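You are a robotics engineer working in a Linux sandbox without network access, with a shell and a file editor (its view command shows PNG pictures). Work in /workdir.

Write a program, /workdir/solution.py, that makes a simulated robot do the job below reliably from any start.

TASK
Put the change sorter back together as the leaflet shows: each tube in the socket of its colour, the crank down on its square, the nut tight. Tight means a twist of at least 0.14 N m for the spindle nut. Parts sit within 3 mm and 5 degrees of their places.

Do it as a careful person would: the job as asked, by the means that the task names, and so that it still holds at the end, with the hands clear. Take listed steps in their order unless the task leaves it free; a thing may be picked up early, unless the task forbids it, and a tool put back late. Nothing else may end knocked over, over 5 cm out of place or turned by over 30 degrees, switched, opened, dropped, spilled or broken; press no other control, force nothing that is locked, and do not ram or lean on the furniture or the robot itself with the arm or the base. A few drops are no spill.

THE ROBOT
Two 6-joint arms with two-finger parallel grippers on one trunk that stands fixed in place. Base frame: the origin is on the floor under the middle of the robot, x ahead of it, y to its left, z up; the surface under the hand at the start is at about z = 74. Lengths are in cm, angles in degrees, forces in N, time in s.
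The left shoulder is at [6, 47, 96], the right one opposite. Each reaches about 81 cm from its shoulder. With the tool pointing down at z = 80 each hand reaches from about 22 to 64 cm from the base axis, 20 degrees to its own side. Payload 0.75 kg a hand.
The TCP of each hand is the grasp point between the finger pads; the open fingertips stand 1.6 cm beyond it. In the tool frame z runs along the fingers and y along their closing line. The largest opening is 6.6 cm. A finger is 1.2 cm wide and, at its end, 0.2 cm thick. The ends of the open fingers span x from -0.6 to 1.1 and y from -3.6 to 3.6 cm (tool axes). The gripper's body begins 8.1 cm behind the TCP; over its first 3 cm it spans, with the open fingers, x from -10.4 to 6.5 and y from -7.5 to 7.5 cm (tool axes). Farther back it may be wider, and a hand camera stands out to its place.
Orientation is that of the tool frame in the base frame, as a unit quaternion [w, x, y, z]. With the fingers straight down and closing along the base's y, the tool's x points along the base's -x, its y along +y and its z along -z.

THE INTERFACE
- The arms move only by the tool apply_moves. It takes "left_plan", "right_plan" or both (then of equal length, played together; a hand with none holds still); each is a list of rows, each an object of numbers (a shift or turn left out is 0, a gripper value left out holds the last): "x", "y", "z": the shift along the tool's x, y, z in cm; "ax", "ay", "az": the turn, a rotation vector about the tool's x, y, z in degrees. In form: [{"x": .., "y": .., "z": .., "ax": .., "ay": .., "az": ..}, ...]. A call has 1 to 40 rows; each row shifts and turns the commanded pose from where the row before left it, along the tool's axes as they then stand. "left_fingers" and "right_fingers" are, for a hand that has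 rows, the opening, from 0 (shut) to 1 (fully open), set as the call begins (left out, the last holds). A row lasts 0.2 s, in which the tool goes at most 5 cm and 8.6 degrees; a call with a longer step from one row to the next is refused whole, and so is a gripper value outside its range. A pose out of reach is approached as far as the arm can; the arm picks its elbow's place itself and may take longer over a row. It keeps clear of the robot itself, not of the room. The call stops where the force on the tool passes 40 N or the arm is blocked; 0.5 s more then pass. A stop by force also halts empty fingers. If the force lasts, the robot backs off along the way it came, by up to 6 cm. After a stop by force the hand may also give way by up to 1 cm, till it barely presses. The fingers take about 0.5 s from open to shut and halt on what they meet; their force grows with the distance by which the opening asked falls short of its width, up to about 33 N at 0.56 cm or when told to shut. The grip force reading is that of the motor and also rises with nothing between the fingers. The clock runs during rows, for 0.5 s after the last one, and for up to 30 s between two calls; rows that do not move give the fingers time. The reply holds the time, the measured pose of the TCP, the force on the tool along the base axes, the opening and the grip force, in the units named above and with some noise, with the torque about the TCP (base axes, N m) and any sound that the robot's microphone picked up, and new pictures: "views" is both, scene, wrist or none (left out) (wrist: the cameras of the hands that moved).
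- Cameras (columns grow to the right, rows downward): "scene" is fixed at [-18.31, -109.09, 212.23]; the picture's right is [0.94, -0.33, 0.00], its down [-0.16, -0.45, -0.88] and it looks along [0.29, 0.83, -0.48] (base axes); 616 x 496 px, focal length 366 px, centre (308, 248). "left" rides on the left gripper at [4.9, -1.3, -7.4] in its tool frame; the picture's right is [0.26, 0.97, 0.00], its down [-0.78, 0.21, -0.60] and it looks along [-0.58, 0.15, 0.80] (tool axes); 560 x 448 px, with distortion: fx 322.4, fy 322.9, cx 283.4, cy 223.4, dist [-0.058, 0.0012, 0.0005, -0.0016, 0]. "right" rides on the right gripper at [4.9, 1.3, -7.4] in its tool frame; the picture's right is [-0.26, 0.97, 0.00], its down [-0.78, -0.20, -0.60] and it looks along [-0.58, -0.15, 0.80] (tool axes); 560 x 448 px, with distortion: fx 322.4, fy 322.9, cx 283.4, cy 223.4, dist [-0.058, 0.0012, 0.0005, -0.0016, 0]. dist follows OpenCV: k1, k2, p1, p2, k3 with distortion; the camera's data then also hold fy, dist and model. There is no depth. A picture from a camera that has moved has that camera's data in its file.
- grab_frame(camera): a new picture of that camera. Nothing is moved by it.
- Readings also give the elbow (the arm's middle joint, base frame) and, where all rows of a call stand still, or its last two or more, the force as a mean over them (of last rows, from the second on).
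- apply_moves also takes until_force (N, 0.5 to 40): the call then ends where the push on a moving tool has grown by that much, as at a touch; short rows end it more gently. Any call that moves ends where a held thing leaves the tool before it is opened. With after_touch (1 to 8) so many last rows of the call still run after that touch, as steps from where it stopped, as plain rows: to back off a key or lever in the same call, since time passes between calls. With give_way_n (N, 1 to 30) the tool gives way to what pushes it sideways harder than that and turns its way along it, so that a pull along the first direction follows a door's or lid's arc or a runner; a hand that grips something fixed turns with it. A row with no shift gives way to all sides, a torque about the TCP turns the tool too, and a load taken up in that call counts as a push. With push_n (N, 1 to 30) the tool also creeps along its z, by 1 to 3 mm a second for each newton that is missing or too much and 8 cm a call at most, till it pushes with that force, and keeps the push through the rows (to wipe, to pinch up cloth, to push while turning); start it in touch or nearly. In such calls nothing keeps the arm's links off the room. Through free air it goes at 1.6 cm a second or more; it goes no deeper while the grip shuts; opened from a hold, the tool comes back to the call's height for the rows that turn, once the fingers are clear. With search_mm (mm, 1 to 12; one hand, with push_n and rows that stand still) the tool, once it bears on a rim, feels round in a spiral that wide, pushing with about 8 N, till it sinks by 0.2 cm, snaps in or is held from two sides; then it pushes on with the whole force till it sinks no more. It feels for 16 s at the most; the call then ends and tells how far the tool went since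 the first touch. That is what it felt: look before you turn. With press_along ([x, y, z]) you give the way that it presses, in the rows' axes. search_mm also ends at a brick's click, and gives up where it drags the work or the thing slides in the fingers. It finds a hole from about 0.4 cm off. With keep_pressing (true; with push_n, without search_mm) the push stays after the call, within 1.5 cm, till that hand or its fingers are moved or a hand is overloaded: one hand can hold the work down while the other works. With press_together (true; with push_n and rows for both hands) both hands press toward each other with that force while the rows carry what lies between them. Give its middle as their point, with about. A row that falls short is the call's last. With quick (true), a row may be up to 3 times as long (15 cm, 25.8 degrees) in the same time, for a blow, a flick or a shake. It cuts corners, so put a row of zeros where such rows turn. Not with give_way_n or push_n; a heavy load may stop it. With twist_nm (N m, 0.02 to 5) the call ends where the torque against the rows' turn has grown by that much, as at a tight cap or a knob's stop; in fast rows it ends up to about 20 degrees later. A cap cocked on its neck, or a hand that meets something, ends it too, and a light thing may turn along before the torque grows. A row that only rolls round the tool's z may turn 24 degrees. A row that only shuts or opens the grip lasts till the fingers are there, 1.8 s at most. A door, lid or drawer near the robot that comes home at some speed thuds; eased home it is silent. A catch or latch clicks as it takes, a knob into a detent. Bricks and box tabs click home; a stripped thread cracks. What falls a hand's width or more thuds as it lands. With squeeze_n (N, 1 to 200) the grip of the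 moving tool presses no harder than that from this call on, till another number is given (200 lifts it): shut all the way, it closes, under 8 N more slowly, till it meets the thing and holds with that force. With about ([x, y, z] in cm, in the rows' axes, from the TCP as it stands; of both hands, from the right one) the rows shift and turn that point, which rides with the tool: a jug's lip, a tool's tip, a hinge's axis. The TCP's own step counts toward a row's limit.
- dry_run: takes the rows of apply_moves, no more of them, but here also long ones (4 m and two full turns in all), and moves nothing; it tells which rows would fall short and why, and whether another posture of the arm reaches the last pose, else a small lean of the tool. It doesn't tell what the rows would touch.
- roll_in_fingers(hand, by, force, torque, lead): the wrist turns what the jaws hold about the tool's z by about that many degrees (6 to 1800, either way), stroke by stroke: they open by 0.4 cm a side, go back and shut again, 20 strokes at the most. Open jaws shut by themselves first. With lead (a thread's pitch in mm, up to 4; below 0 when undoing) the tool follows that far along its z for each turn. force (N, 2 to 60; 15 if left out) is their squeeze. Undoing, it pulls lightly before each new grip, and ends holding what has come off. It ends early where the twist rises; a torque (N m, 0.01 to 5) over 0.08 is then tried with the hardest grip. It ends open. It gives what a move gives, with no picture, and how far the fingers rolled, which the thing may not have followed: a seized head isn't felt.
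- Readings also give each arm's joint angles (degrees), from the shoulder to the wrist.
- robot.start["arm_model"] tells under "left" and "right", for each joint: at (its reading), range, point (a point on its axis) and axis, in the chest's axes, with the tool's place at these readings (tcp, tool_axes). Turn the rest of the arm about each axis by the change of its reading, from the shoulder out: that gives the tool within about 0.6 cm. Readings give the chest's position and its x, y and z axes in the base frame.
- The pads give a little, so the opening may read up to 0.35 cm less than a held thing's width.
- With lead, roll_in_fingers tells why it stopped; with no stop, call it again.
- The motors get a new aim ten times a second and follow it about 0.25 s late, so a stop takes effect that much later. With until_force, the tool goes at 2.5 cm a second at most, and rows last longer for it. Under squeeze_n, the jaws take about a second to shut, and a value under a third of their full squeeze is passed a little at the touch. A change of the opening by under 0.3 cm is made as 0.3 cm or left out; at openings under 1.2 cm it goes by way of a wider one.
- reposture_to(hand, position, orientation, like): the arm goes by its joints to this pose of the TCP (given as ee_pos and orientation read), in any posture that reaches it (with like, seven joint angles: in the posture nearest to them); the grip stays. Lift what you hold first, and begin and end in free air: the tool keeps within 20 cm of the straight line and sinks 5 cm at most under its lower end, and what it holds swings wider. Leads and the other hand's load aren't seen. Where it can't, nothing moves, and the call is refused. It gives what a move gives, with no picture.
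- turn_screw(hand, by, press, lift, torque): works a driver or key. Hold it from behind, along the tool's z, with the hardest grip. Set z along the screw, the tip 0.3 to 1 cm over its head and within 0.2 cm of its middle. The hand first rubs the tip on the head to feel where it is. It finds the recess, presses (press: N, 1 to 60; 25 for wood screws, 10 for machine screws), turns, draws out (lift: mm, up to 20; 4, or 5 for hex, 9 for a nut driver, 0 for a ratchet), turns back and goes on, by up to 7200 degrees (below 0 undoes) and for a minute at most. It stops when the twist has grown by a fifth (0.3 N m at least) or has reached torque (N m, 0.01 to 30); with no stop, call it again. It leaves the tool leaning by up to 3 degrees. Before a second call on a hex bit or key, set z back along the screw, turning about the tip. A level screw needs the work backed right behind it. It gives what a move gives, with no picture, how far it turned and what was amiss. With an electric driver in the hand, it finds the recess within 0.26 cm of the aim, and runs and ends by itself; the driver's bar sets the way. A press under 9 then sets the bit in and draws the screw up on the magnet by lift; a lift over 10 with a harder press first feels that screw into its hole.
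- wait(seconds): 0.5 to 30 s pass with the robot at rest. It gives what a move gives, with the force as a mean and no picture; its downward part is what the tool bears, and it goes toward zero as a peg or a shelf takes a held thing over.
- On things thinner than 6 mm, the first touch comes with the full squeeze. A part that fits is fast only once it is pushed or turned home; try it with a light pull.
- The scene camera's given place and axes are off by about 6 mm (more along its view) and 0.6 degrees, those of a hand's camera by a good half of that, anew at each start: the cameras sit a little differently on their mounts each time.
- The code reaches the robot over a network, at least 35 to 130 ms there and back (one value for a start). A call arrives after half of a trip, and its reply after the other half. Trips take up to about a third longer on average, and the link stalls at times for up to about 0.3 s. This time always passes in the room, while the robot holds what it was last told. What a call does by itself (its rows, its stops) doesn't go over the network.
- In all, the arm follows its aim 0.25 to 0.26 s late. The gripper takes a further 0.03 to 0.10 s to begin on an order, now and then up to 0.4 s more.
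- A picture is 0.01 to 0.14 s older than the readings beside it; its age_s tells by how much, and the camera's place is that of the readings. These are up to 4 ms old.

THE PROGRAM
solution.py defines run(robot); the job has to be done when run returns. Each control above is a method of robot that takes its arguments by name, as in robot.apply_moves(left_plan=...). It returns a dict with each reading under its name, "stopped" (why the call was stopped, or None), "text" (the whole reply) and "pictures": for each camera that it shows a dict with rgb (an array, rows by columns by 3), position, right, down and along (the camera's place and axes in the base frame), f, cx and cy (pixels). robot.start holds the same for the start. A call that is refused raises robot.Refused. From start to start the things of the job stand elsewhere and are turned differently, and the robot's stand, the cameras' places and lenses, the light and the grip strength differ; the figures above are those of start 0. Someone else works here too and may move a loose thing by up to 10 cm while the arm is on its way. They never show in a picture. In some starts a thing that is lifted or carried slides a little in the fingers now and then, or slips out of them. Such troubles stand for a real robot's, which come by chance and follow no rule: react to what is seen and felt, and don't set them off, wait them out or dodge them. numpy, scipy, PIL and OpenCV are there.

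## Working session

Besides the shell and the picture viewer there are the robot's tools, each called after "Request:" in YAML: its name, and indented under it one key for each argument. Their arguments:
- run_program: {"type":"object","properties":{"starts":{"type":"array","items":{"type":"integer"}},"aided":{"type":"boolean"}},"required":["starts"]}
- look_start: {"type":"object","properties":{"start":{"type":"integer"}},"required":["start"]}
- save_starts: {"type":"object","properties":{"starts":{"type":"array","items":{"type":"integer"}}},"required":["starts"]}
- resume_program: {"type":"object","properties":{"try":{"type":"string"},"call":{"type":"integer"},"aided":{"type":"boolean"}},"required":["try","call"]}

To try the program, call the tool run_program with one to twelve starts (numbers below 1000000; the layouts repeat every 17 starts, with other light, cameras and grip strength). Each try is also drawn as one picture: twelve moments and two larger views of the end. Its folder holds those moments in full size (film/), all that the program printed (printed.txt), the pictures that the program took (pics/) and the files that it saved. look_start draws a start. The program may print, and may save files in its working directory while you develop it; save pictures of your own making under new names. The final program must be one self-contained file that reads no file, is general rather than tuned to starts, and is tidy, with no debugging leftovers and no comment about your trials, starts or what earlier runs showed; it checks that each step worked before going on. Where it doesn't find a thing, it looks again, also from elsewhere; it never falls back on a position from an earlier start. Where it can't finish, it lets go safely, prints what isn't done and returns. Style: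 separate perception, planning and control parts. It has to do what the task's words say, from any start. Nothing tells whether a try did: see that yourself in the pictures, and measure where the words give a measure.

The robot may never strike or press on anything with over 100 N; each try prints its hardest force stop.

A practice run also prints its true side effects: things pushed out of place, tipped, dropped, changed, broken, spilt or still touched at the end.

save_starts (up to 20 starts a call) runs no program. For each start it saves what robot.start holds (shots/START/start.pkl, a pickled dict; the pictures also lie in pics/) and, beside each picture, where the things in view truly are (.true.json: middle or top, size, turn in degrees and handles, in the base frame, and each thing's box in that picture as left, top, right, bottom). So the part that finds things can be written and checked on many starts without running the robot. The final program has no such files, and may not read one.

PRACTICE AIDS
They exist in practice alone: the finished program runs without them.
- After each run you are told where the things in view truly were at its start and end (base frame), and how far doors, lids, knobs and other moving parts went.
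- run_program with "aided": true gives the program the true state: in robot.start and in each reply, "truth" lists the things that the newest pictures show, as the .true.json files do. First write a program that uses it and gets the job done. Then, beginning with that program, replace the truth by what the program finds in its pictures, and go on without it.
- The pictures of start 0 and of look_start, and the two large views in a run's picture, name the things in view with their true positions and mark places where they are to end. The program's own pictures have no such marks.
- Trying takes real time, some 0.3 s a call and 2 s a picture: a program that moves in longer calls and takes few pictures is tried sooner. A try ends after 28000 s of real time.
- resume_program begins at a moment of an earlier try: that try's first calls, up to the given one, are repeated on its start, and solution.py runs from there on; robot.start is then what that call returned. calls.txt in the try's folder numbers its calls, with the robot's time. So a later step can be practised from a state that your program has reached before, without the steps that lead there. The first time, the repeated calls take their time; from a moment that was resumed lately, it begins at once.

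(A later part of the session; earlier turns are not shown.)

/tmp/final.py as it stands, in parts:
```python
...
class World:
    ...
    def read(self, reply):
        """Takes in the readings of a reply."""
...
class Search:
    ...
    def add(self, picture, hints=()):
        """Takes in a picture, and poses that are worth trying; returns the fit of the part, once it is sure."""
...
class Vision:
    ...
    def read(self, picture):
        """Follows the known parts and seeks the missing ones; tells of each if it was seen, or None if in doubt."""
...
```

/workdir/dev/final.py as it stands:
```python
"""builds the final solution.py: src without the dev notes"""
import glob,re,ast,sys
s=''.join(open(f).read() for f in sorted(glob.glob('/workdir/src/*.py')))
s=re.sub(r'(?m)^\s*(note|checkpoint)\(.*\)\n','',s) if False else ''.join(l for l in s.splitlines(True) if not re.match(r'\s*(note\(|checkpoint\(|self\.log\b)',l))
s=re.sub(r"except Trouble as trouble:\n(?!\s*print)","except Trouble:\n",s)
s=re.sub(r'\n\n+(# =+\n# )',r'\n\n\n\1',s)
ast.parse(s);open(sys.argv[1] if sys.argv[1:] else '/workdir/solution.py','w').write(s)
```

View /workdir/v/a.png

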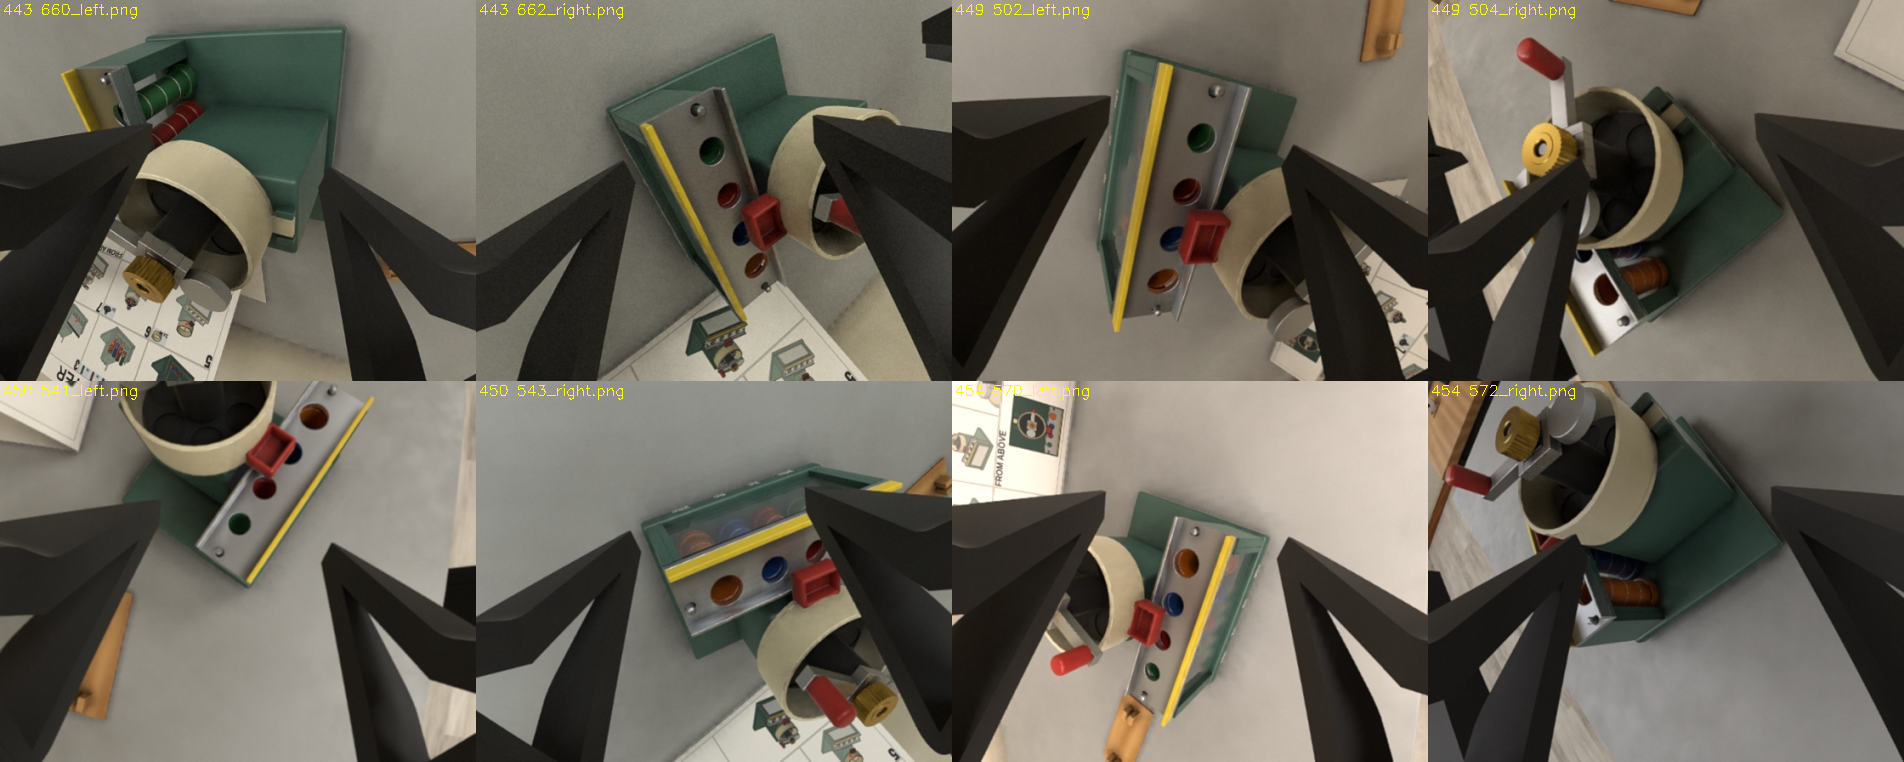

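```bash
cd /workdir; python3 dev/final.py; cp solution.py dev/final_071.py; wc -l solution.py; awk 'length>120' solution.py; head -32 solution.py; grep -n -i "note(\|checkpoint\|self\.log\|open(\|pickle\|truth\|aided" solution.py | grep -v "self.note\|arm.note\|def note"; python3 - <<'E'
import ast,re,builtins,collections
src=open('/workdir/solution.py').read();T=ast.parse(src)
loads=collections.Counter(n.id for n in ast.walk(T) if isinstance(n,ast.Name) and isinstance(n.ctx,ast.Load))
attrs=collections.Counter(n.attr for n in ast.walk(T) if isinstance(n,ast.Attribute) and isinstance(n.ctx,ast.Load))
top=set()
for n in T.body:
    if isinstance(n,(ast.FunctionDef,ast.ClassDef)): top.add(n.name)
    elif isinstance(n,(ast.Import,ast.ImportFrom)): top|={(a.asname or a.name).split('.')[0] for a in n.names}
    else: top|={x.id for x in ast.walk(n) if isinstance(x,ast.Name) and isinstance(x.ctx,ast.Store)}
print('unused top',[t for t in top if not loads[t]])
for c in [n for n in T.body if isinstance(n,ast.ClassDef)]:
    for f in c.body:
        if isinstance(f,ast.FunctionDef) and not f.name.startswith('__') and not attrs[f.name]: print('unused method',c.name,f.name)
        if isinstance(f,ast.Assign):
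            for x in ast.walk(f):
                if isinstance(x,ast.Name) and isinstance(x.ctx,ast.Store) and not attrs[x.id] and not loads[x.id]: print('unused const',c.name,x.id)
stores={n.attr for n in ast.walk(T) if isinstance(n,ast.Attribute) and isinstance(n.ctx,ast.Store)}
print('unused attrs',[a for a in stores if not attrs[a]])
funcs=[n for n in T.body if isinstance(n,ast.FunctionDef)]+[f for c in T.body if isinstance(c,ast.ClassDef) for f in c.body if isinstance(f,ast.FunctionDef)]
for f in funcs:
    st={n.id for n in ast.walk(f) if isinstance(n,ast.Name) and isinstance(n.ctx,ast.Store)}|{a.arg for n in ast.walk(f) if isinstance(n,ast.arguments) for a in [*n.args,*n.kwonlyargs,n.vararg,n.kwarg] if a}|{n.name for n in ast.walk(f) if isinstance(n,(ast.FunctionDef,ast.ExceptHandler)) and n is not f and n.name}
    ld={n.id for n in ast.walk(f) if isinstance(n,ast.Name) and isinstance(n.ctx,ast.Load)}
    un=[x for x in st-ld if x not in('_','self')];ud=[x for x in ld-st-top if not hasattr(builtins,x)]
    if un or ud: print(f.name,'unused',un,'undefined',ud)
E
grep -n -i -E "(#|\"\"\").*(trial|earlier run|start [0-9]|tuned|practice|debug)" solution.py
```

```text
2998 solution.py
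"""Puts the change sorter together: tubes, shield, rail, bowl, disc, crank, nut.

Lengths are in cm and angles in degrees. A pose is a 4 x 4 matrix; a twist is a
shift followed by a rotation vector in radians.
"""
from collections import namedtuple
from itertools import permutations, product

import cv2
import numpy as np
from scipy.spatial.transform import Rotation


# =============================================================================
# Geometry
# =============================================================================

def turn(axis, degrees):
    """Pose, or array of poses, turned about a coordinate axis."""
    angle = np.radians(degrees)
    i, j = {'x': (1, 2), 'y': (2, 0), 'z': (0, 1)}[axis]
    pose = np.tile(np.eye(4), np.shape(angle) + (1, 1))
    pose[..., i, i] = pose[..., j, j] = np.cos(angle)
    pose[..., j, i] = np.sin(angle)
    pose[..., i, j] = -np.sin(angle)
    return pose


def shift(x=0.0, y=0.0, z=0.0):
    """Pose, or array of poses, shifted along the coordinate axes."""
    offset = np.stack(np.broadcast_arrays(x, y, z), -1)
    pose = np.tile(np.eye(4), offset.shape[:-1] + (1, 1))
unused top ['_', 'run']
unused attrs []
outline unused ['eye'] undefined []
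hides unused ['eye'] undefined []
take_in unused [] undefined ['MODEL_ERROR']
```

Request:
run_program:
  starts: [455,456,457,458,476,460,461,462,463,464,465,466]

```text
start 455: the program ran to its end; ended at 1253 s after 514 calls; force stops 0; side effects: none; picture: runs/071_start455/film.png
truly, at the start (base frame, cm): change sorter base middle [45.2, 4.8, 83.5], turned -84.0 degrees; dime tube middle [48.9, 19.3, 77.7], turned 114.0 degrees; penny tube middle [37.9, 32.2, 77.7], turned -122.0 degrees; nickel tube middle [33.1, 33.1, 77.7], turned 17.0 degrees; quarter tube middle [59.1, 5.8, 77.7], turned -90.0 degrees; front shield middle [56.9, 30.0, 78.2], turned -103.0 degrees; coin rail middle [46.7, 31.9, 74.8], turned -98.0 degrees; hopper bowl middle [52.4, -20.2, 75.9], turned 89.0 degrees; pocket disc middle [37.2, -36.8, 76.7], turned 68.0 degrees; hand crank middle [30.5, 17.4, 75.6], turned 102.0 degrees; spindle nut middle [40.6, -15.2, 74.7], turned 87.0 degrees
truly, at the end (base frame, cm): change sorter base middle [45.3, 5.0, 83.5], turned -83.0 degrees; dime tube middle [39.3, 9.9, 79.7], turned 64.0 degrees; penny tube middle [39.8, 6.2, 79.7], turned 155.0 degrees; nickel tube middle [40.2, 2.6, 79.7], turned 144.0 degrees; quarter tube middle [40.7, -1.3, 79.7], turned 59.0 degrees; front shield middle [37.4, 4.0, 79.8], turned -83.0 degrees; coin rail middle [39.2, 4.2, 84.6], turned -83.0 degrees; hopper bowl middle [46.6, 5.1, 87.7], turned -82.0 degrees; pocket disc middle [46.9, 5.2, 89.0], turned -144.0 degrees; hand crank middle [46.4, 5.8, 92.5], turned 127.0 degrees; spindle nut middle [47.0, 5.2, 92.5], turned 170.0 degrees
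The change sorter is together and its nut is tight.

start 456: the program ran to its end; ended at 1223 s after 531 calls; force stops 0; side effects: none; picture: runs/071_start456/film.png
truly, at the start (base frame, cm): change sorter base middle [54.9, -3.0, 83.5], turned -95.0 degrees; dime tube middle [53.2, 44.3, 77.7], turned -83.0 degrees; penny tube middle [35.7, 40.5, 77.7], turned 107.0 degrees; nickel tube middle [39.1, 9.3, 77.7], turned -42.0 degrees; quarter tube middle [32.2, 13.0, 77.7], turned -52.0 degrees; front shield middle [63.4, 17.5, 78.2], turned -97.0 degrees; coin rail middle [46.2, 24.9, 74.8], turned -69.0 degrees; hopper bowl middle [47.2, -24.5, 75.9], turned -38.0 degrees; pocket disc middle [59.6, -40.9, 76.7], turned -95.0 degrees; hand crank middle [43.3, -43.1, 75.6], turned -43.0 degrees; spindle nut middle [38.5, -6.6, 74.7], turned -63.0 degrees; shield stand middle [63.5, 17.5, 75.1], turned -97.0 degrees
truly, at the end (base frame, cm): change sorter base middle [54.9, -3.2, 83.5], turned -96.0 degrees; dime tube middle [50.2, 2.9, 79.7], turned -111.0 degrees; penny tube middle [49.8, -0.6, 79.7], turned -126.0 degrees; nickel tube middle [49.4, -4.3, 79.7], turned 24.0 degrees; quarter tube middle [49.0, -8.2, 79.7], turned -39.0 degrees; front shield middle [47.0, -2.3, 79.8], turned -96.0 degrees; coin rail middle [48.8, -2.6, 84.6], turned -96.0 degrees; hopper bowl middle [56.1, -3.3, 87.7], turned -97.0 degrees; pocket disc middle [56.5, -3.4, 89.0], turned -124.0 degrees; hand crank middle [56.1, -4.0, 92.5], turned -124.0 degrees; spindle nut middle [56.6, -3.4, 92.5], turned 24.0 degrees
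While fitting the nut: the right arm was stopped (stopped in row 6 (right hand): the held thing left the tool; the commanded pose is now the measured one).
The change sorter is together and its nut is tight.

start 457: the program ran to its end; ended at 1216 s after 496 calls; force stops 0; side effects: none; picture: runs/071_start457/film.png
truly, at the start (base frame, cm): change sorter base middle [50.8, 4.2, 83.5], turned -86.0 degrees; dime tube middle [28.9, 33.2, 77.7], turned 101.0 degrees; penny tube middle [30.3, 27.6, 77.7], turned -73.0 degrees; nickel tube middle [34.2, 43.1, 77.7], turned 43.0 degrees; quarter tube middle [52.4, 32.5, 77.7], turned 154.0 degrees; front shield middle [60.7, 32.6, 78.2], turned -80.0 degrees; coin rail middle [44.2, 30.2, 74.8], turned -87.0 degrees; hopper bowl middle [60.8, -14.8, 75.9], turned 75.0 degrees; pocket disc middle [40.0, -14.5, 76.7], turned -26.0 degrees; hand crank middle [30.5, 3.3, 75.6], turned -89.0 degrees; spindle nut middle [38.3, -36.1, 74.7], turned -60.0 degrees
truly, at the end (base frame, cm): change sorter base middle [50.8, 4.2, 83.5], turned -86.0 degrees; dime tube middle [45.1, 9.4, 79.7], turned -82.0 degrees; penny tube middle [45.3, 5.9, 79.7], turned -144.0 degrees; nickel tube middle [45.6, 2.1, 79.7], turned -102.0 degrees; quarter tube middle [45.8, -1.7, 79.7], turned 67.0 degrees; front shield middle [42.9, 3.7, 79.8], turned -86.0 degrees; coin rail middle [44.6, 3.7, 84.6], turned -86.0 degrees; hopper bowl middle [52.1, 4.3, 87.7], turned -86.0 degrees; pocket disc middle [52.4, 4.4, 89.0], turned -41.0 degrees; hand crank middle [53.0, 4.0, 92.5], turned -41.0 degrees; spindle nut middle [52.4, 4.3, 92.5], turned 124.0 degrees
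The change sorter is together and its nut is tight.

start 458: the program ran to its end; ended at 1174 s after 515 calls; force stops 0; side effects: none; picture: runs/071_start458/film.png
truly, at the start (base frame, cm): change sorter base middle [52.0, 4.5, 83.5], turned 173.0 degrees; dime tube middle [60.0, 20.9, 77.7], turned 7.0 degrees; penny tube middle [53.0, 22.3, 77.7], turned -159.0 degrees; nickel tube middle [35.2, 17.9, 77.7], turned -147.0 degrees; quarter tube middle [31.1, 11.4, 77.7], turned 56.0 degrees; front shield middle [50.7, 35.2, 78.2], turned -108.0 degrees; coin rail middle [39.6, 37.8, 74.8], turned -83.0 degrees; hopper bowl middle [54.7, -14.1, 75.9], turned -102.0 degrees; pocket disc middle [60.9, -35.8, 76.7], turned 93.0 degrees; hand crank middle [36.3, -21.0, 75.6], turned -51.0 degrees; spindle nut middle [48.2, -29.4, 74.7], turned 129.0 degrees; shield stand middle [50.8, 35.1, 75.1], turned -108.0 degrees
truly, at the end (base frame, cm): change sorter base middle [52.1, 4.2, 83.5], turned 169.0 degrees; dime tube middle [58.5, 8.4, 79.7], turned -29.0 degrees; penny tube middle [55.0, 9.0, 79.7], turned 92.0 degrees; nickel tube middle [51.4, 9.7, 79.7], turned -124.0 degrees; quarter tube middle [47.6, 10.4, 79.7], turned 155.0 degrees; front shield middle [53.5, 12.0, 79.8], turned 169.0 degrees; coin rail middle [53.3, 10.2, 84.6], turned 170.0 degrees; hopper bowl middle [51.8, 2.8, 87.7], turned 169.0 degrees; pocket disc middle [51.7, 2.5, 89.0], turned 46.0 degrees; hand crank middle [51.1, 1.8, 92.5], turned -130.0 degrees; spindle nut middle [51.8, 2.5, 92.5], turned -140.0 degrees; shield stand middle [50.3, 35.3, 75.1], turned -108.0 degrees
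While fitting the bowl: the right arm was stopped (stopped in row 7 (right hand): the held thing left the tool; the commanded pose is now the measured one).
The change sorter is together and its nut is tight.

start 476: the program ran to its end; ended at 1088 s after 444 calls; force stops 0; side effects: none; picture: runs/071_start476/film.png
truly, at the start (base frame, cm): change sorter base middle [36.8, 13.2, 83.5], turned 97.0 degrees; dime tube middle [38.3, 54.4, 77.7], turned -87.0 degrees; penny tube middle [38.5, 27.2, 77.7], turned -52.0 degrees; nickel tube middle [29.9, 28.6, 77.7], turned 161.0 degrees; quarter tube middle [66.2, 26.7, 77.7], turned 159.0 degrees; front shield middle [56.8, 43.4, 78.2], turned -85.0 degrees; coin rail middle [39.1, 41.3, 74.8], turned -86.0 degrees; hopper bowl middle [56.4, -3.9, 75.9], turned -29.0 degrees; pocket disc middle [46.9, -20.5, 76.7], turned 18.0 degrees; hand crank middle [32.8, -28.8, 75.6], turned 143.0 degrees; spindle nut middle [37.6, -9.6, 74.7], turned -20.0 degrees; shield stand middle [56.9, 43.4, 75.1], turned -85.0 degrees
truly, at the end (base frame, cm): change sorter base middle [36.8, 13.2, 83.5], turned 97.0 degrees; dime tube middle [42.8, 8.3, 79.7], turned 67.0 degrees; penny tube middle [42.2, 11.9, 79.7], turned 49.0 degrees; nickel tube middle [41.8, 15.5, 79.7], turned -101.0 degrees; quarter tube middle [41.3, 19.5, 79.7], turned 90.0 degrees; front shield middle [44.6, 14.2, 79.8], turned -83.0 degrees; coin rail middle [42.9, 14.0, 84.6], turned 97.0 degrees; hopper bowl middle [35.5, 13.1, 87.7], turned 98.0 degrees; pocket disc middle [35.1, 13.0, 89.0], turned 119.0 degrees; hand crank middle [35.8, 13.3, 92.5], turned 29.0 degrees; spindle nut middle [35.1, 13.0, 92.5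], turned 92.0 degrees
While fitting the shield: the left arm was stopped (stopped in row 5 (left hand): the held thing left the tool; the commanded pose is now the measured one).
While fitting the crank: the right arm was stopped (stopped in row 5 (right hand): the held thing left the tool; the commanded pose is now the measured one).
While fitting the nut: the left arm was stopped (stopped in row 6 (left hand): the held thing left the tool; the commanded pose is now the measured one).
The change sorter is together and its nut is tight.

start 460: the program ran to its end; ended at 1460 s after 594 calls; force stops 0; side effects: none; picture: runs/071_start460/film.png
truly, at the start (base frame, cm): change sorter base middle [54.0, -0.4, 83.5], turned -6.0 degrees; dime tube middle [38.5, 35.0, 77.7], turned 16.0 degrees; penny tube middle [46.9, 41.7, 77.7], turned 174.0 degrees; nickel tube middle [51.2, 20.0, 77.7], turned -97.0 degrees; quarter tube middle [33.8, 2.6, 77.7], turned -138.0 degrees; front shield middle [69.4, 20.8, 78.2], turned -74.0 degrees; coin rail middle [36.2, 16.2, 74.8], turned -180.0 degrees; hopper bowl middle [52.9, -22.4, 75.9], turned -163.0 degrees; pocket disc middle [51.7, -44.9, 76.7], turned 21.0 degrees; hand crank middle [32.3, -17.6, 75.6], turned -24.0 degrees; spindle nut middle [41.3, -15.3, 74.7], turned 109.0 degrees; leaflet middle [77.6, -24.2, 87.3], turned -96.0 degrees
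truly, at the end (base frame, cm): change sorter base middle [54.1, -0.2, 83.5], turned -5.0 degrees; dime tube middle [48.1, -5.0, 79.7], turned 10.0 degrees; penny tube middle [51.7, -5.4, 79.7], turned 30.0 degrees; front shield middle [53.5, -8.1, 79.8], turned -5.0 degrees; coin rail middle [53.6, -6.3, 84.6], turned -5.0 degrees; hopper bowl middle [54.2, 1.1, 87.7], turned -7.0 degrees; pocket disc middle [54.2, 1.5, 89.0], turned -35.0 degrees; hand crank middle [53.7, 0.9, 92.5], turned -125.0 degrees; spindle nut middle [54.3, 1.5, 92.5], turned 154.0 degrees
The change sorter is together and its nut is tight.

start 461: the program ran to its end; ended at 567 s after 200 calls; force stops 0; side effects: none; picture: runs/071_start461/film.png
truly, at the start (base frame, cm): change sorter base middle [40.4, -5.1, 83.5], turned -173.0 degrees; dime tube middle [30.9, 28.4, 77.7], turned -133.0 degrees; penny tube middle [48.9, 8.5, 77.7], turned 119.0 degrees; nickel tube middle [21.4, 16.9, 77.7], turned -89.0 degrees; quarter tube middle [37.5, 10.4, 77.7], turned -168.0 degrees; front shield middle [53.0, 22.7, 78.2], turned -108.0 degrees; coin rail middle [40.3, 32.5, 74.8], turned 92.0 degrees; hopper bowl middle [49.4, -24.8, 75.9], turned -86.0 degrees; pocket disc middle [33.8, -40.5, 76.7], turned -114.0 degrees; hand crank middle [26.9, -22.4, 75.6], turned -13.0 degrees; spindle nut middle [58.4, -40.4, 74.7], turned -163.0 degrees; shield stand middle [53.1, 22.7, 75.1], turned -108.0 degrees; leaflet middle [74.5, -20.9, 87.3], turned -90.0 degrees
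truly, at the end (base frame, cm): change sorter base middle [40.4, -5.1, 83.5], turned -173.0 degrees; front shield middle [49.0, 27.3, 74.5], turned -104.0 degrees; coin rail middle [40.3, 32.5, 74.8], turned 92.0 degrees; hopper bowl middle [49.4, -24.8, 75.9], turned -86.0 degrees; pocket disc middle [33.8, -40.5, 76.7], turned -114.0 degrees; hand crank middle [26.9, -22.4, 75.6], turned -13.0 degrees; spindle nut middle [58.4, -40.4, 74.7], turned -163.0 degrees
While fitting the shield: the left arm was stopped (stopped in row 8 (left hand): the held thing left the tool; the commanded pose is now the measured one).
While fitting the shield: there was no grasp for it.
While fitting the shield: there was no grasp for it.
While fitting the shield: there was no grasp for it.
While fitting the shield: there was no grasp for it.
While fitting the shield: there was no grasp for it.
While fitting the shield: there was no grasp for it.
While fitting the shield: there was no grasp for it.
While fitting the shield: there was no grasp for it.
While fitting the shield: there was no grasp for it.
While fitting the shield: there was no grasp for it.
While fitting the shield: there was no grasp for it.
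While fitting the shield: there was no grasp for it.
While fitting the shield: there was no grasp for it.
While fitting the shield: there was no grasp for it.
While fitting the shield: there was no grasp for it.
Stopped: the shield could not be fitted.
Not done: shield, rail, bowl, disc, crank, nut.

start 462: the program ran to its end; ended at 1217 s after 497 calls; force stops 0; side effects: none; picture: runs/071_start462/film.png
truly, at the start (base frame, cm): change sorter base middle [52.5, 6.2, 83.5], turned -96.0 degrees; dime tube middle [39.3, 18.9, 77.7], turned 33.0 degrees; penny tube middle [34.3, 28.5, 77.7], turned 148.0 degrees; nickel tube middle [29.4, 38.4, 77.7], turned -18.0 degrees; quarter tube middle [32.7, 4.0, 77.7], turned -27.0 degrees; front shield middle [58.9, 29.8, 78.2], turned -99.0 degrees; coin rail middle [47.0, 34.2, 74.8], turned 89.0 degrees; hopper bowl middle [49.1, -18.2, 75.9], turned -143.0 degrees; pocket disc middle [55.4, -35.3, 76.7], turned 17.0 degrees; hand crank middle [30.8, 16.1, 75.6], turned 111.0 degrees; spindle nut middle [35.9, -22.6, 74.7], turned -17.0 degrees; shield stand middle [59.0, 29.7, 75.1], turned -99.0 degrees
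truly, at the end (base frame, cm): change sorter base middle [52.5, 6.2, 83.5], turned -96.0 degrees; penny tube middle [47.4, 8.8, 79.7], turned 47.0 degrees; nickel tube middle [47.0, 5.0, 79.7], turned -141.0 degrees; quarter tube middle [46.6, 1.1, 79.7], turned -18.0 degrees; front shield middle [44.6, 7.0, 79.8], turned -96.0 degrees; coin rail middle [46.3, 6.8, 84.6], turned -96.0 degrees; hopper bowl middle [53.8, 6.0, 87.7], turned -96.0 degrees; pocket disc middle [54.2, 6.0, 89.0], turned -20.0 degrees; hand crank middle [29.9, 14.4, 74.5], turned 95.0 degrees; spindle nut middle [35.9, -22.6, 74.7], turned -17.0 degrees
While fitting the crank: the left arm was stopped (stopped in row 7 (left hand): the held thing left the tool; the commanded pose is now the measured one).
While fitting the crank: there was no grasp for it.
While fitting the crank: there was no grasp for it.
While fitting the crank: there was no grasp for it.
While fitting the crank: there was no grasp for it.
While fitting the crank: there was no grasp for it.
While fitting the crank: there was no grasp for it.
While fitting the crank: there was no grasp for it.
While fitting the crank: there was no grasp for it.
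While fitting the crank: there was no grasp for it.
While fitting the crank: there was no grasp for it.
While fitting the crank: there was no grasp for it.
While fitting the crank: there was no grasp for it.
While fitting the crank: there was no grasp for it.
While fitting the crank: there was no grasp for it.
While fitting the crank: there was no grasp for it.
Stopped: the crank could not be fitted.
Not done: crank, nut.

start 463: the program ran to its end; ended at 1163 s after 487 calls; force stops 0; side effects: none; picture: runs/071_start463/film.png
truly, at the start (base frame, cm): change sorter base middle [46.5, 0.8, 83.5], turned -173.0 degrees; dime tube middle [36.4, 36.2, 77.7], turned -144.0 degrees; penny tube middle [30.2, -2.9, 77.7], turned -97.0 degrees; nickel tube middle [36.2, 30.6, 77.7], turned 151.0 degrees; quarter tube middle [34.2, 15.2, 77.7], turned 10.0 degrees; front shield middle [58.6, 29.2, 78.2], turned -61.0 degrees; coin rail middle [43.7, 26.0, 74.8], turned 80.0 degrees; hopper bowl middle [51.8, -23.5, 75.9], turned -51.0 degrees; pocket disc middle [46.2, -43.9, 76.7], turned 15.0 degrees; hand crank middle [31.9, -25.3, 75.6], turned -116.0 degrees; spindle nut middle [57.2, -40.7, 74.7], turned -107.0 degrees; shield stand middle [58.7, 29.3, 75.1], turned -61.0 degrees
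truly, at the end (base frame, cm): change sorter base middle [46.6, 0.8, 83.5], turned -173.0 degrees; dime tube middle [51.5, 6.7, 79.7], turned 83.0 degrees; penny tube middle [47.9, 6.3, 79.7], turned -124.0 degrees; nickel tube middle [44.3, 5.8, 79.7], turned -37.0 degrees; quarter tube middle [40.3, 5.3, 79.7], turned 119.0 degrees; front shield middle [45.5, 8.6, 79.8], turned 7.0 degrees; coin rail middle [45.9, 6.8, 84.6], turned -173.0 degrees; hopper bowl middle [46.7, -0.6, 87.7], turned -173.0 degrees; pocket disc middle [46.8, -0.9, 89.0], turned 145.0 degrees; hand crank middle [47.3, -0.2, 92.5], turned 54.0 degrees; spindle nut middle [46.8, -0.9, 92.5], turned 42.0 degrees
While fitting the disc: the disc is not where it was.
The change sorter is together and its nut is tight.

start 464: the program ran to its end; ended at 1247 s after 495 calls; force stops 0; side effects: none; picture: runs/071_start464/film.png
truly, at the start (base frame, cm): change sorter base middle [46.8, -5.0, 83.5], turned -90.0 degrees; dime tube middle [42.0, 7.7, 77.7], turned -76.0 degrees; penny tube middle [33.1, -6.9, 77.7], turned 59.0 degrees; nickel tube middle [29.7, 0.4, 77.7], turned 13.0 degrees; quarter tube middle [44.9, 42.1, 77.7], turned -72.0 degrees; front shield middle [46.3, 19.0, 78.2], turned -110.0 degrees; coin rail middle [35.5, 16.7, 74.8], turned -83.0 degrees; hopper bowl middle [56.9, -27.3, 75.9], turned 56.0 degrees; pocket disc middle [59.3, -46.1, 76.7], turned 177.0 degrees; hand crank middle [31.3, -21.5, 75.6], turned 55.0 degrees; spindle nut middle [42.0, -31.4, 74.7], turned -11.0 degrees; shield stand middle [46.4, 19.0, 75.1], turned -110.0 degrees
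truly, at the end (base frame, cm): change sorter base middle [46.8, -5.0, 83.5], turned -90.0 degrees; dime tube middle [41.5, 0.7, 79.7], turned -90.0 degrees; penny tube middle [41.5, -3.0, 79.7], turned 47.0 degrees; nickel tube middle [41.5, -6.7, 79.7], turned 88.0 degrees; quarter tube middle [41.5, -10.6, 79.7], turned 152.0 degrees; front shield middle [38.9, -4.9, 79.8], turned -90.0 degrees; coin rail middle [40.6, -4.9, 84.6], turned -90.0 degrees; hopper bowl middle [48.1, -5.0, 87.7], turned -90.0 degrees; pocket disc middle [48.4, -5.1, 89.0], turned -137.0 degrees; hand crank middle [47.8, -5.6, 92.5], turned -137.0 degrees; spindle nut middle [48.5, -5.0, 92.5], turned 169.0 degrees
While fitting the rail: the left arm was stopped (stopped in row 6 (left hand): the held thing left the tool; the commanded pose is now the measured one).
The change sorter is together and its nut is tight.

start 465: the program ran to its end; ended at 1451 s after 628 calls; force stops 0; side effects: none; picture: runs/071_start465/film.png
truly, at the start (base frame, cm): change sorter base middle [56.8, 0.0, 83.5], turned -90.0 degrees; dime tube middle [43.4, -10.4, 77.7], turned -178.0 degrees; penny tube middle [49.9, 38.5, 77.7], turned 105.0 degrees; nickel tube middle [79.7, 30.6, 77.7], turned 90.0 degrees; quarter tube middle [44.3, 8.5, 77.7], turned 69.0 degrees; front shield middle [62.0, 24.8, 78.2], turned -102.0 degrees; coin rail middle [46.1, 24.2, 74.8], turned -47.0 degrees; hopper bowl middle [56.9, -21.1, 75.9], turned -86.0 degrees; pocket disc middle [48.0, -39.8, 76.7], turned -18.0 degrees; hand crank middle [42.3, -29.5, 75.6], turned 169.0 degrees; spindle nut middle [39.1, -5.3, 74.7], turned 161.0 degrees; shield stand middle [62.2,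 24.8, 75.1], turned -102.0 degrees
truly, at the end (base frame, cm): change sorter base middle [56.8, 0.1, 83.5], turned -90.0 degrees; dime tube middle [51.5, 5.7, 79.7], turned 138.0 degrees; penny tube middle [51.5, 2.0, 79.7], turned -165.0 degrees; nickel tube middle [51.5, -1.7, 79.7], turned 99.0 degrees; quarter tube middle [51.6, -5.6, 79.7], turned 101.0 degrees; front shield middle [48.9, 0.0, 79.8], turned -90.0 degrees; coin rail middle [50.6, 0.1, 84.6], turned -90.0 degrees; hopper bowl middle [58.1, 0.1, 87.7], turned -90.0 degrees; pocket disc middle [58.5, 0.1, 89.0], turned -49.0 degrees; hand crank middle [57.9, -0.4, 92.5], turned -138.0 degrees; spindle nut middle [58.5, 0.1, 92.5], turned -118.0 degrees
While fitting the disc: the disc is not where it was.
The change sorter is together and its nut is tight.

start 466: the program ran to its end; ended at 1253 s after 501 calls; force stops 0; side effects: none; picture: runs/071_start466/film.png
truly, at the start (base frame, cm): change sorter base middle [46.0, 2.3, 83.5], turned -86.0 degrees; dime tube middle [29.9, 31.3, 77.7], turned 167.0 degrees; penny tube middle [51.0, 29.9, 77.7], turned -18.0 degrees; nickel tube middle [32.1, 21.6, 77.7], turned -146.0 degrees; quarter tube middle [50.6, 43.5, 77.7], turned -39.0 degrees; front shield middle [62.1, 26.9, 78.2], turned -64.0 degrees; coin rail middle [42.3, 25.4, 74.8], turned -94.0 degrees; hopper bowl middle [41.8, -20.8, 75.9], turned 121.0 degrees; pocket disc middle [59.7, -34.0, 76.7], turned 85.0 degrees; hand crank middle [36.6, -37.0, 75.6], turned -76.0 degrees; spindle nut middle [28.9, -6.1, 74.7], turned 80.0 degrees; shield stand middle [62.3, 27.0, 75.1], turned -64.0 degrees
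truly, at the end (base frame, cm): change sorter base middle [46.0, 2.3, 83.5], turned -86.0 degrees; dime tube middle [40.3, 7.5, 79.7], turned -6.0 degrees; penny tube middle [40.6, 3.9, 79.7], turned 3.0 degrees; nickel tube middle [40.8, 0.3, 79.7], turned 119.0 degrees; quarter tube middle [41.1, -3.6, 79.7], turned -166.0 degrees; front shield middle [38.1, 1.9, 79.8], turned -86.0 degrees; coin rail middle [39.8, 2.0, 84.6], turned -86.0 degrees; hopper bowl middle [47.3, 2.4, 87.7], turned -86.0 degrees; pocket disc middle [47.7, 2.4, 89.0], turned 65.0 degrees; hand crank middle [48.0, 3.2, 92.5], turned 65.0 degrees; spindle nut middle [47.7, 2.4, 92.5], turned 166.0 degrees
While fitting the rail: the rail is not where it was.
While fitting the rail: the rail is not where it was.
The change sorter is together and its nut is tight.
```

```bash
cd /workdir; ls; ls src dev | head -120; wc -l src/*; cmp solution.py dev/final_071.py && echo same
```

```text
dev
pics
runs
shots
solution.py
src
src_old1
src_old10
src_old11
src_old12
src_old13
src_old14
src_old2
src_old3
src_old4
src_old5
src_old6
src_old7
src_old8
src_old9
start0
surveys
v
dev:
b1.py
b2.py
b3.py
b4.py
b5.py
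ba.py
base_fit.pkl
base_fit2.pkl
bench_survey.py
bmodel.py
c1.py
c2.py
c3.py
c4.py
cal.py
cal2.py
calls.py
camu.py
carry.py
cmp_surv.py
crop.py
crop2.py
d1.py
d2.py
d3.py
e1.py
e10.py
e11.py
e12.py
e13.py
e14.py
e15.py
e16.py
e17.py
e18.py
e19.py
e2.py
e20.py
e21.py
e22.py
e23.py
e24.py
e25.py
e26.py
e27.py
e28.py
e3.py
e4.py
e5.py
e6.py
e7.py
e8.py
e9.py
edges.py
exlib.py
f1.py
f2.py
final.py
final_058.py
final_065.py
final_071.py
fing.pkl
fit_bowl.pkl
fit_crank.pkl
fit_disc.pkl
fit_nut.pkl
fit_rail.pkl
fit_shield.pkl
fit_stand.pkl
fit_tube.pkl
g1.py
g2.py
hsv.pkl
hsv2.pkl
k1.py
k2.py
k3.py
k4.py
k5.py
k6.py
landstat.py
lastpics.py
lay.py
lib.py
mk.sh
mkcp.py
mksurv.py
ml.py
mon.sh
mont.py
p1.py
p2.py
p3.py
p3r.py
p4.py
p5.py
pmodel.py
r_base.py
r_shield.py
rec.py
refit.py
replay.py
s1.py
s2.py
s3.py
s4.npy
s4.py
s5.py
slides.py
sm.sh
sub.py
t2.py
t429.py
t433.py
t_376.py
t_borne.py
t_crank.py
t_discyaw.py
t_drag.py
   223 src/a_geometry.py
   217 src/b_parts.py
   166 src/c_robot.py
   244 src/d_perception.py
   628 src/d_world.py
   451 src/e_planning.py
   120 src/f_control.py
   187 src/g_workbench.py
   204 src/h_delivery.py
   205 src/i_tightening.py
   390 src/j_assembly.py
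  3035 total
same
```

```bash
cd /workdir; cat runs/071_start461/printed.txt; cat runs/071_start462/printed.txt
```

```text
run 039: crank play +-4.5..5.3 deg -> Centring step added; rec.pkl files >40MB were lost in a restart
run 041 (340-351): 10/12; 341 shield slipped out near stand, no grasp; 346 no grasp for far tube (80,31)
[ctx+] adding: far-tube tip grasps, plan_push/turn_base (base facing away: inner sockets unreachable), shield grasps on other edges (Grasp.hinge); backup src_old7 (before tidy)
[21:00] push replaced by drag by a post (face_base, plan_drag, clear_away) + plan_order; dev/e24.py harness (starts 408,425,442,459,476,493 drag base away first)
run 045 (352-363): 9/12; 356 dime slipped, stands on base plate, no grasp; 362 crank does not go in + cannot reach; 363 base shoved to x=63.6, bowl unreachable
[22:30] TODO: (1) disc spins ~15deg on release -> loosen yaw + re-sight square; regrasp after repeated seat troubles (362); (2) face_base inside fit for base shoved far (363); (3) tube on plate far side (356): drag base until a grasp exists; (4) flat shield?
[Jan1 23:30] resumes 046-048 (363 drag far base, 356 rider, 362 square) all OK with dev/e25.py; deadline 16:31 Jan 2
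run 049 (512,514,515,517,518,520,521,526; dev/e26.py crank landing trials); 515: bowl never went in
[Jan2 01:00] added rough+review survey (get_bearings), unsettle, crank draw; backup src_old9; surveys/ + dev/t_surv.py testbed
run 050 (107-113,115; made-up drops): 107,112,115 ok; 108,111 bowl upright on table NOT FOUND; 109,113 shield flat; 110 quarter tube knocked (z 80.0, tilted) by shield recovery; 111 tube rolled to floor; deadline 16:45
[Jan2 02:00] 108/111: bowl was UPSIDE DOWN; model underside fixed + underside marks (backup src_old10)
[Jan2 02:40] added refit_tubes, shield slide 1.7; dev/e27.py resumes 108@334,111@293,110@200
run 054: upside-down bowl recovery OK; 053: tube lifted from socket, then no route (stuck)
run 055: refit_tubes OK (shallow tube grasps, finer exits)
run 056 (364-375): 370,373,374,375 cut off (cause?), others look ok
056: cut-offs = OOM (12 ran in parallel, 4 GB) -> reduce peak memory
[Jan2 05:35] 376 fixes in (is_borne, hints, askew, held cover); backup src_old12; run 058 = first FINAL build (388-399)
run 058 (388-399, FINAL build): 12/12 printed success, side effects none; verify 390, 392 pics
058 verified 12/12 (dev/final_058.py = that build; restore it if later work is unfinished). 059 = dev build 398 + 400-411
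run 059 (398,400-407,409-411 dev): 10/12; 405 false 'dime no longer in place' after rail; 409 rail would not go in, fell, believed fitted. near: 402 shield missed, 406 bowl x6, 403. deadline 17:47
[Jan2 07:30] 409: rail moved ~5 cm along its length between looks 195 and 197; backup src_old13 = final_058
[Jan2 07:50] added find_slid, shunning, tip opening, refit guard; resumes 409/402/406/405 next
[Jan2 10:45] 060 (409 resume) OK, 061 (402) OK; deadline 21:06
062 (406), 063 (405) OK; next batch 064 = 412-423 dev
run 064 (412-423 dev): 12/12 by truth
[21:25] date past 21:06 after API wait; solution.py = FINAL build (dev/final_065.py); run 065 = 424,426,427,428
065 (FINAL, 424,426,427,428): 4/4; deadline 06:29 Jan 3
dev/e28.py = plain logging driver; 066 = 429-440 dev
While fitting the shield: the left arm was stopped (stopped in row 8 (left hand): the held thing left the tool; the commanded pose is now the measured one).
While fitting the shield: there was no grasp for it.
While fitting the shield: there was no grasp for it.
While fitting the shield: there was no grasp for it.
While fitting the shield: there was no grasp for it.
While fitting the shield: there was no grasp for it.
While fitting the shield: there was no grasp for it.
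While fitting the shield: there was no grasp for it.
While fitting the shield: there was no grasp for it.
While fitting the shield: there was no grasp for it.
While fitting the shield: there was no grasp for it.
While fitting the shield: there was no grasp for it.
While fitting the shield: there was no grasp for it.
While fitting the shield: there was no grasp for it.
While fitting the shield: there was no grasp for it.
While fitting the shield: there was no grasp for it.
Stopped: the shield could not be fitted.
Not done: shield, rail, bowl, disc, crank, nut.
While fitting the crank: the left arm was stopped (stopped in row 7 (left hand): the held thing left the tool; the commanded pose is now the measured one).
While fitting the crank: there was no grasp for it.
While fitting the crank: there was no grasp for it.
While fitting the crank: there was no grasp for it.
While fitting the crank: there was no grasp for it.
While fitting the crank: there was no grasp for it.
While fitting the crank: there was no grasp for it.
While fitting the crank: there was no grasp for it.
While fitting the crank: there was no grasp for it.
While fitting the crank: there was no grasp for it.
While fitting the crank: there was no grasp for it.
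While fitting the crank: there was no grasp for it.
While fitting the crank: there was no grasp for it.
While fitting the crank: there was no grasp for it.
While fitting the crank: there was no grasp for it.
While fitting the crank: there was no grasp for it.
Stopped: the crank could not be fitted.
Not done: crank, nut.
```

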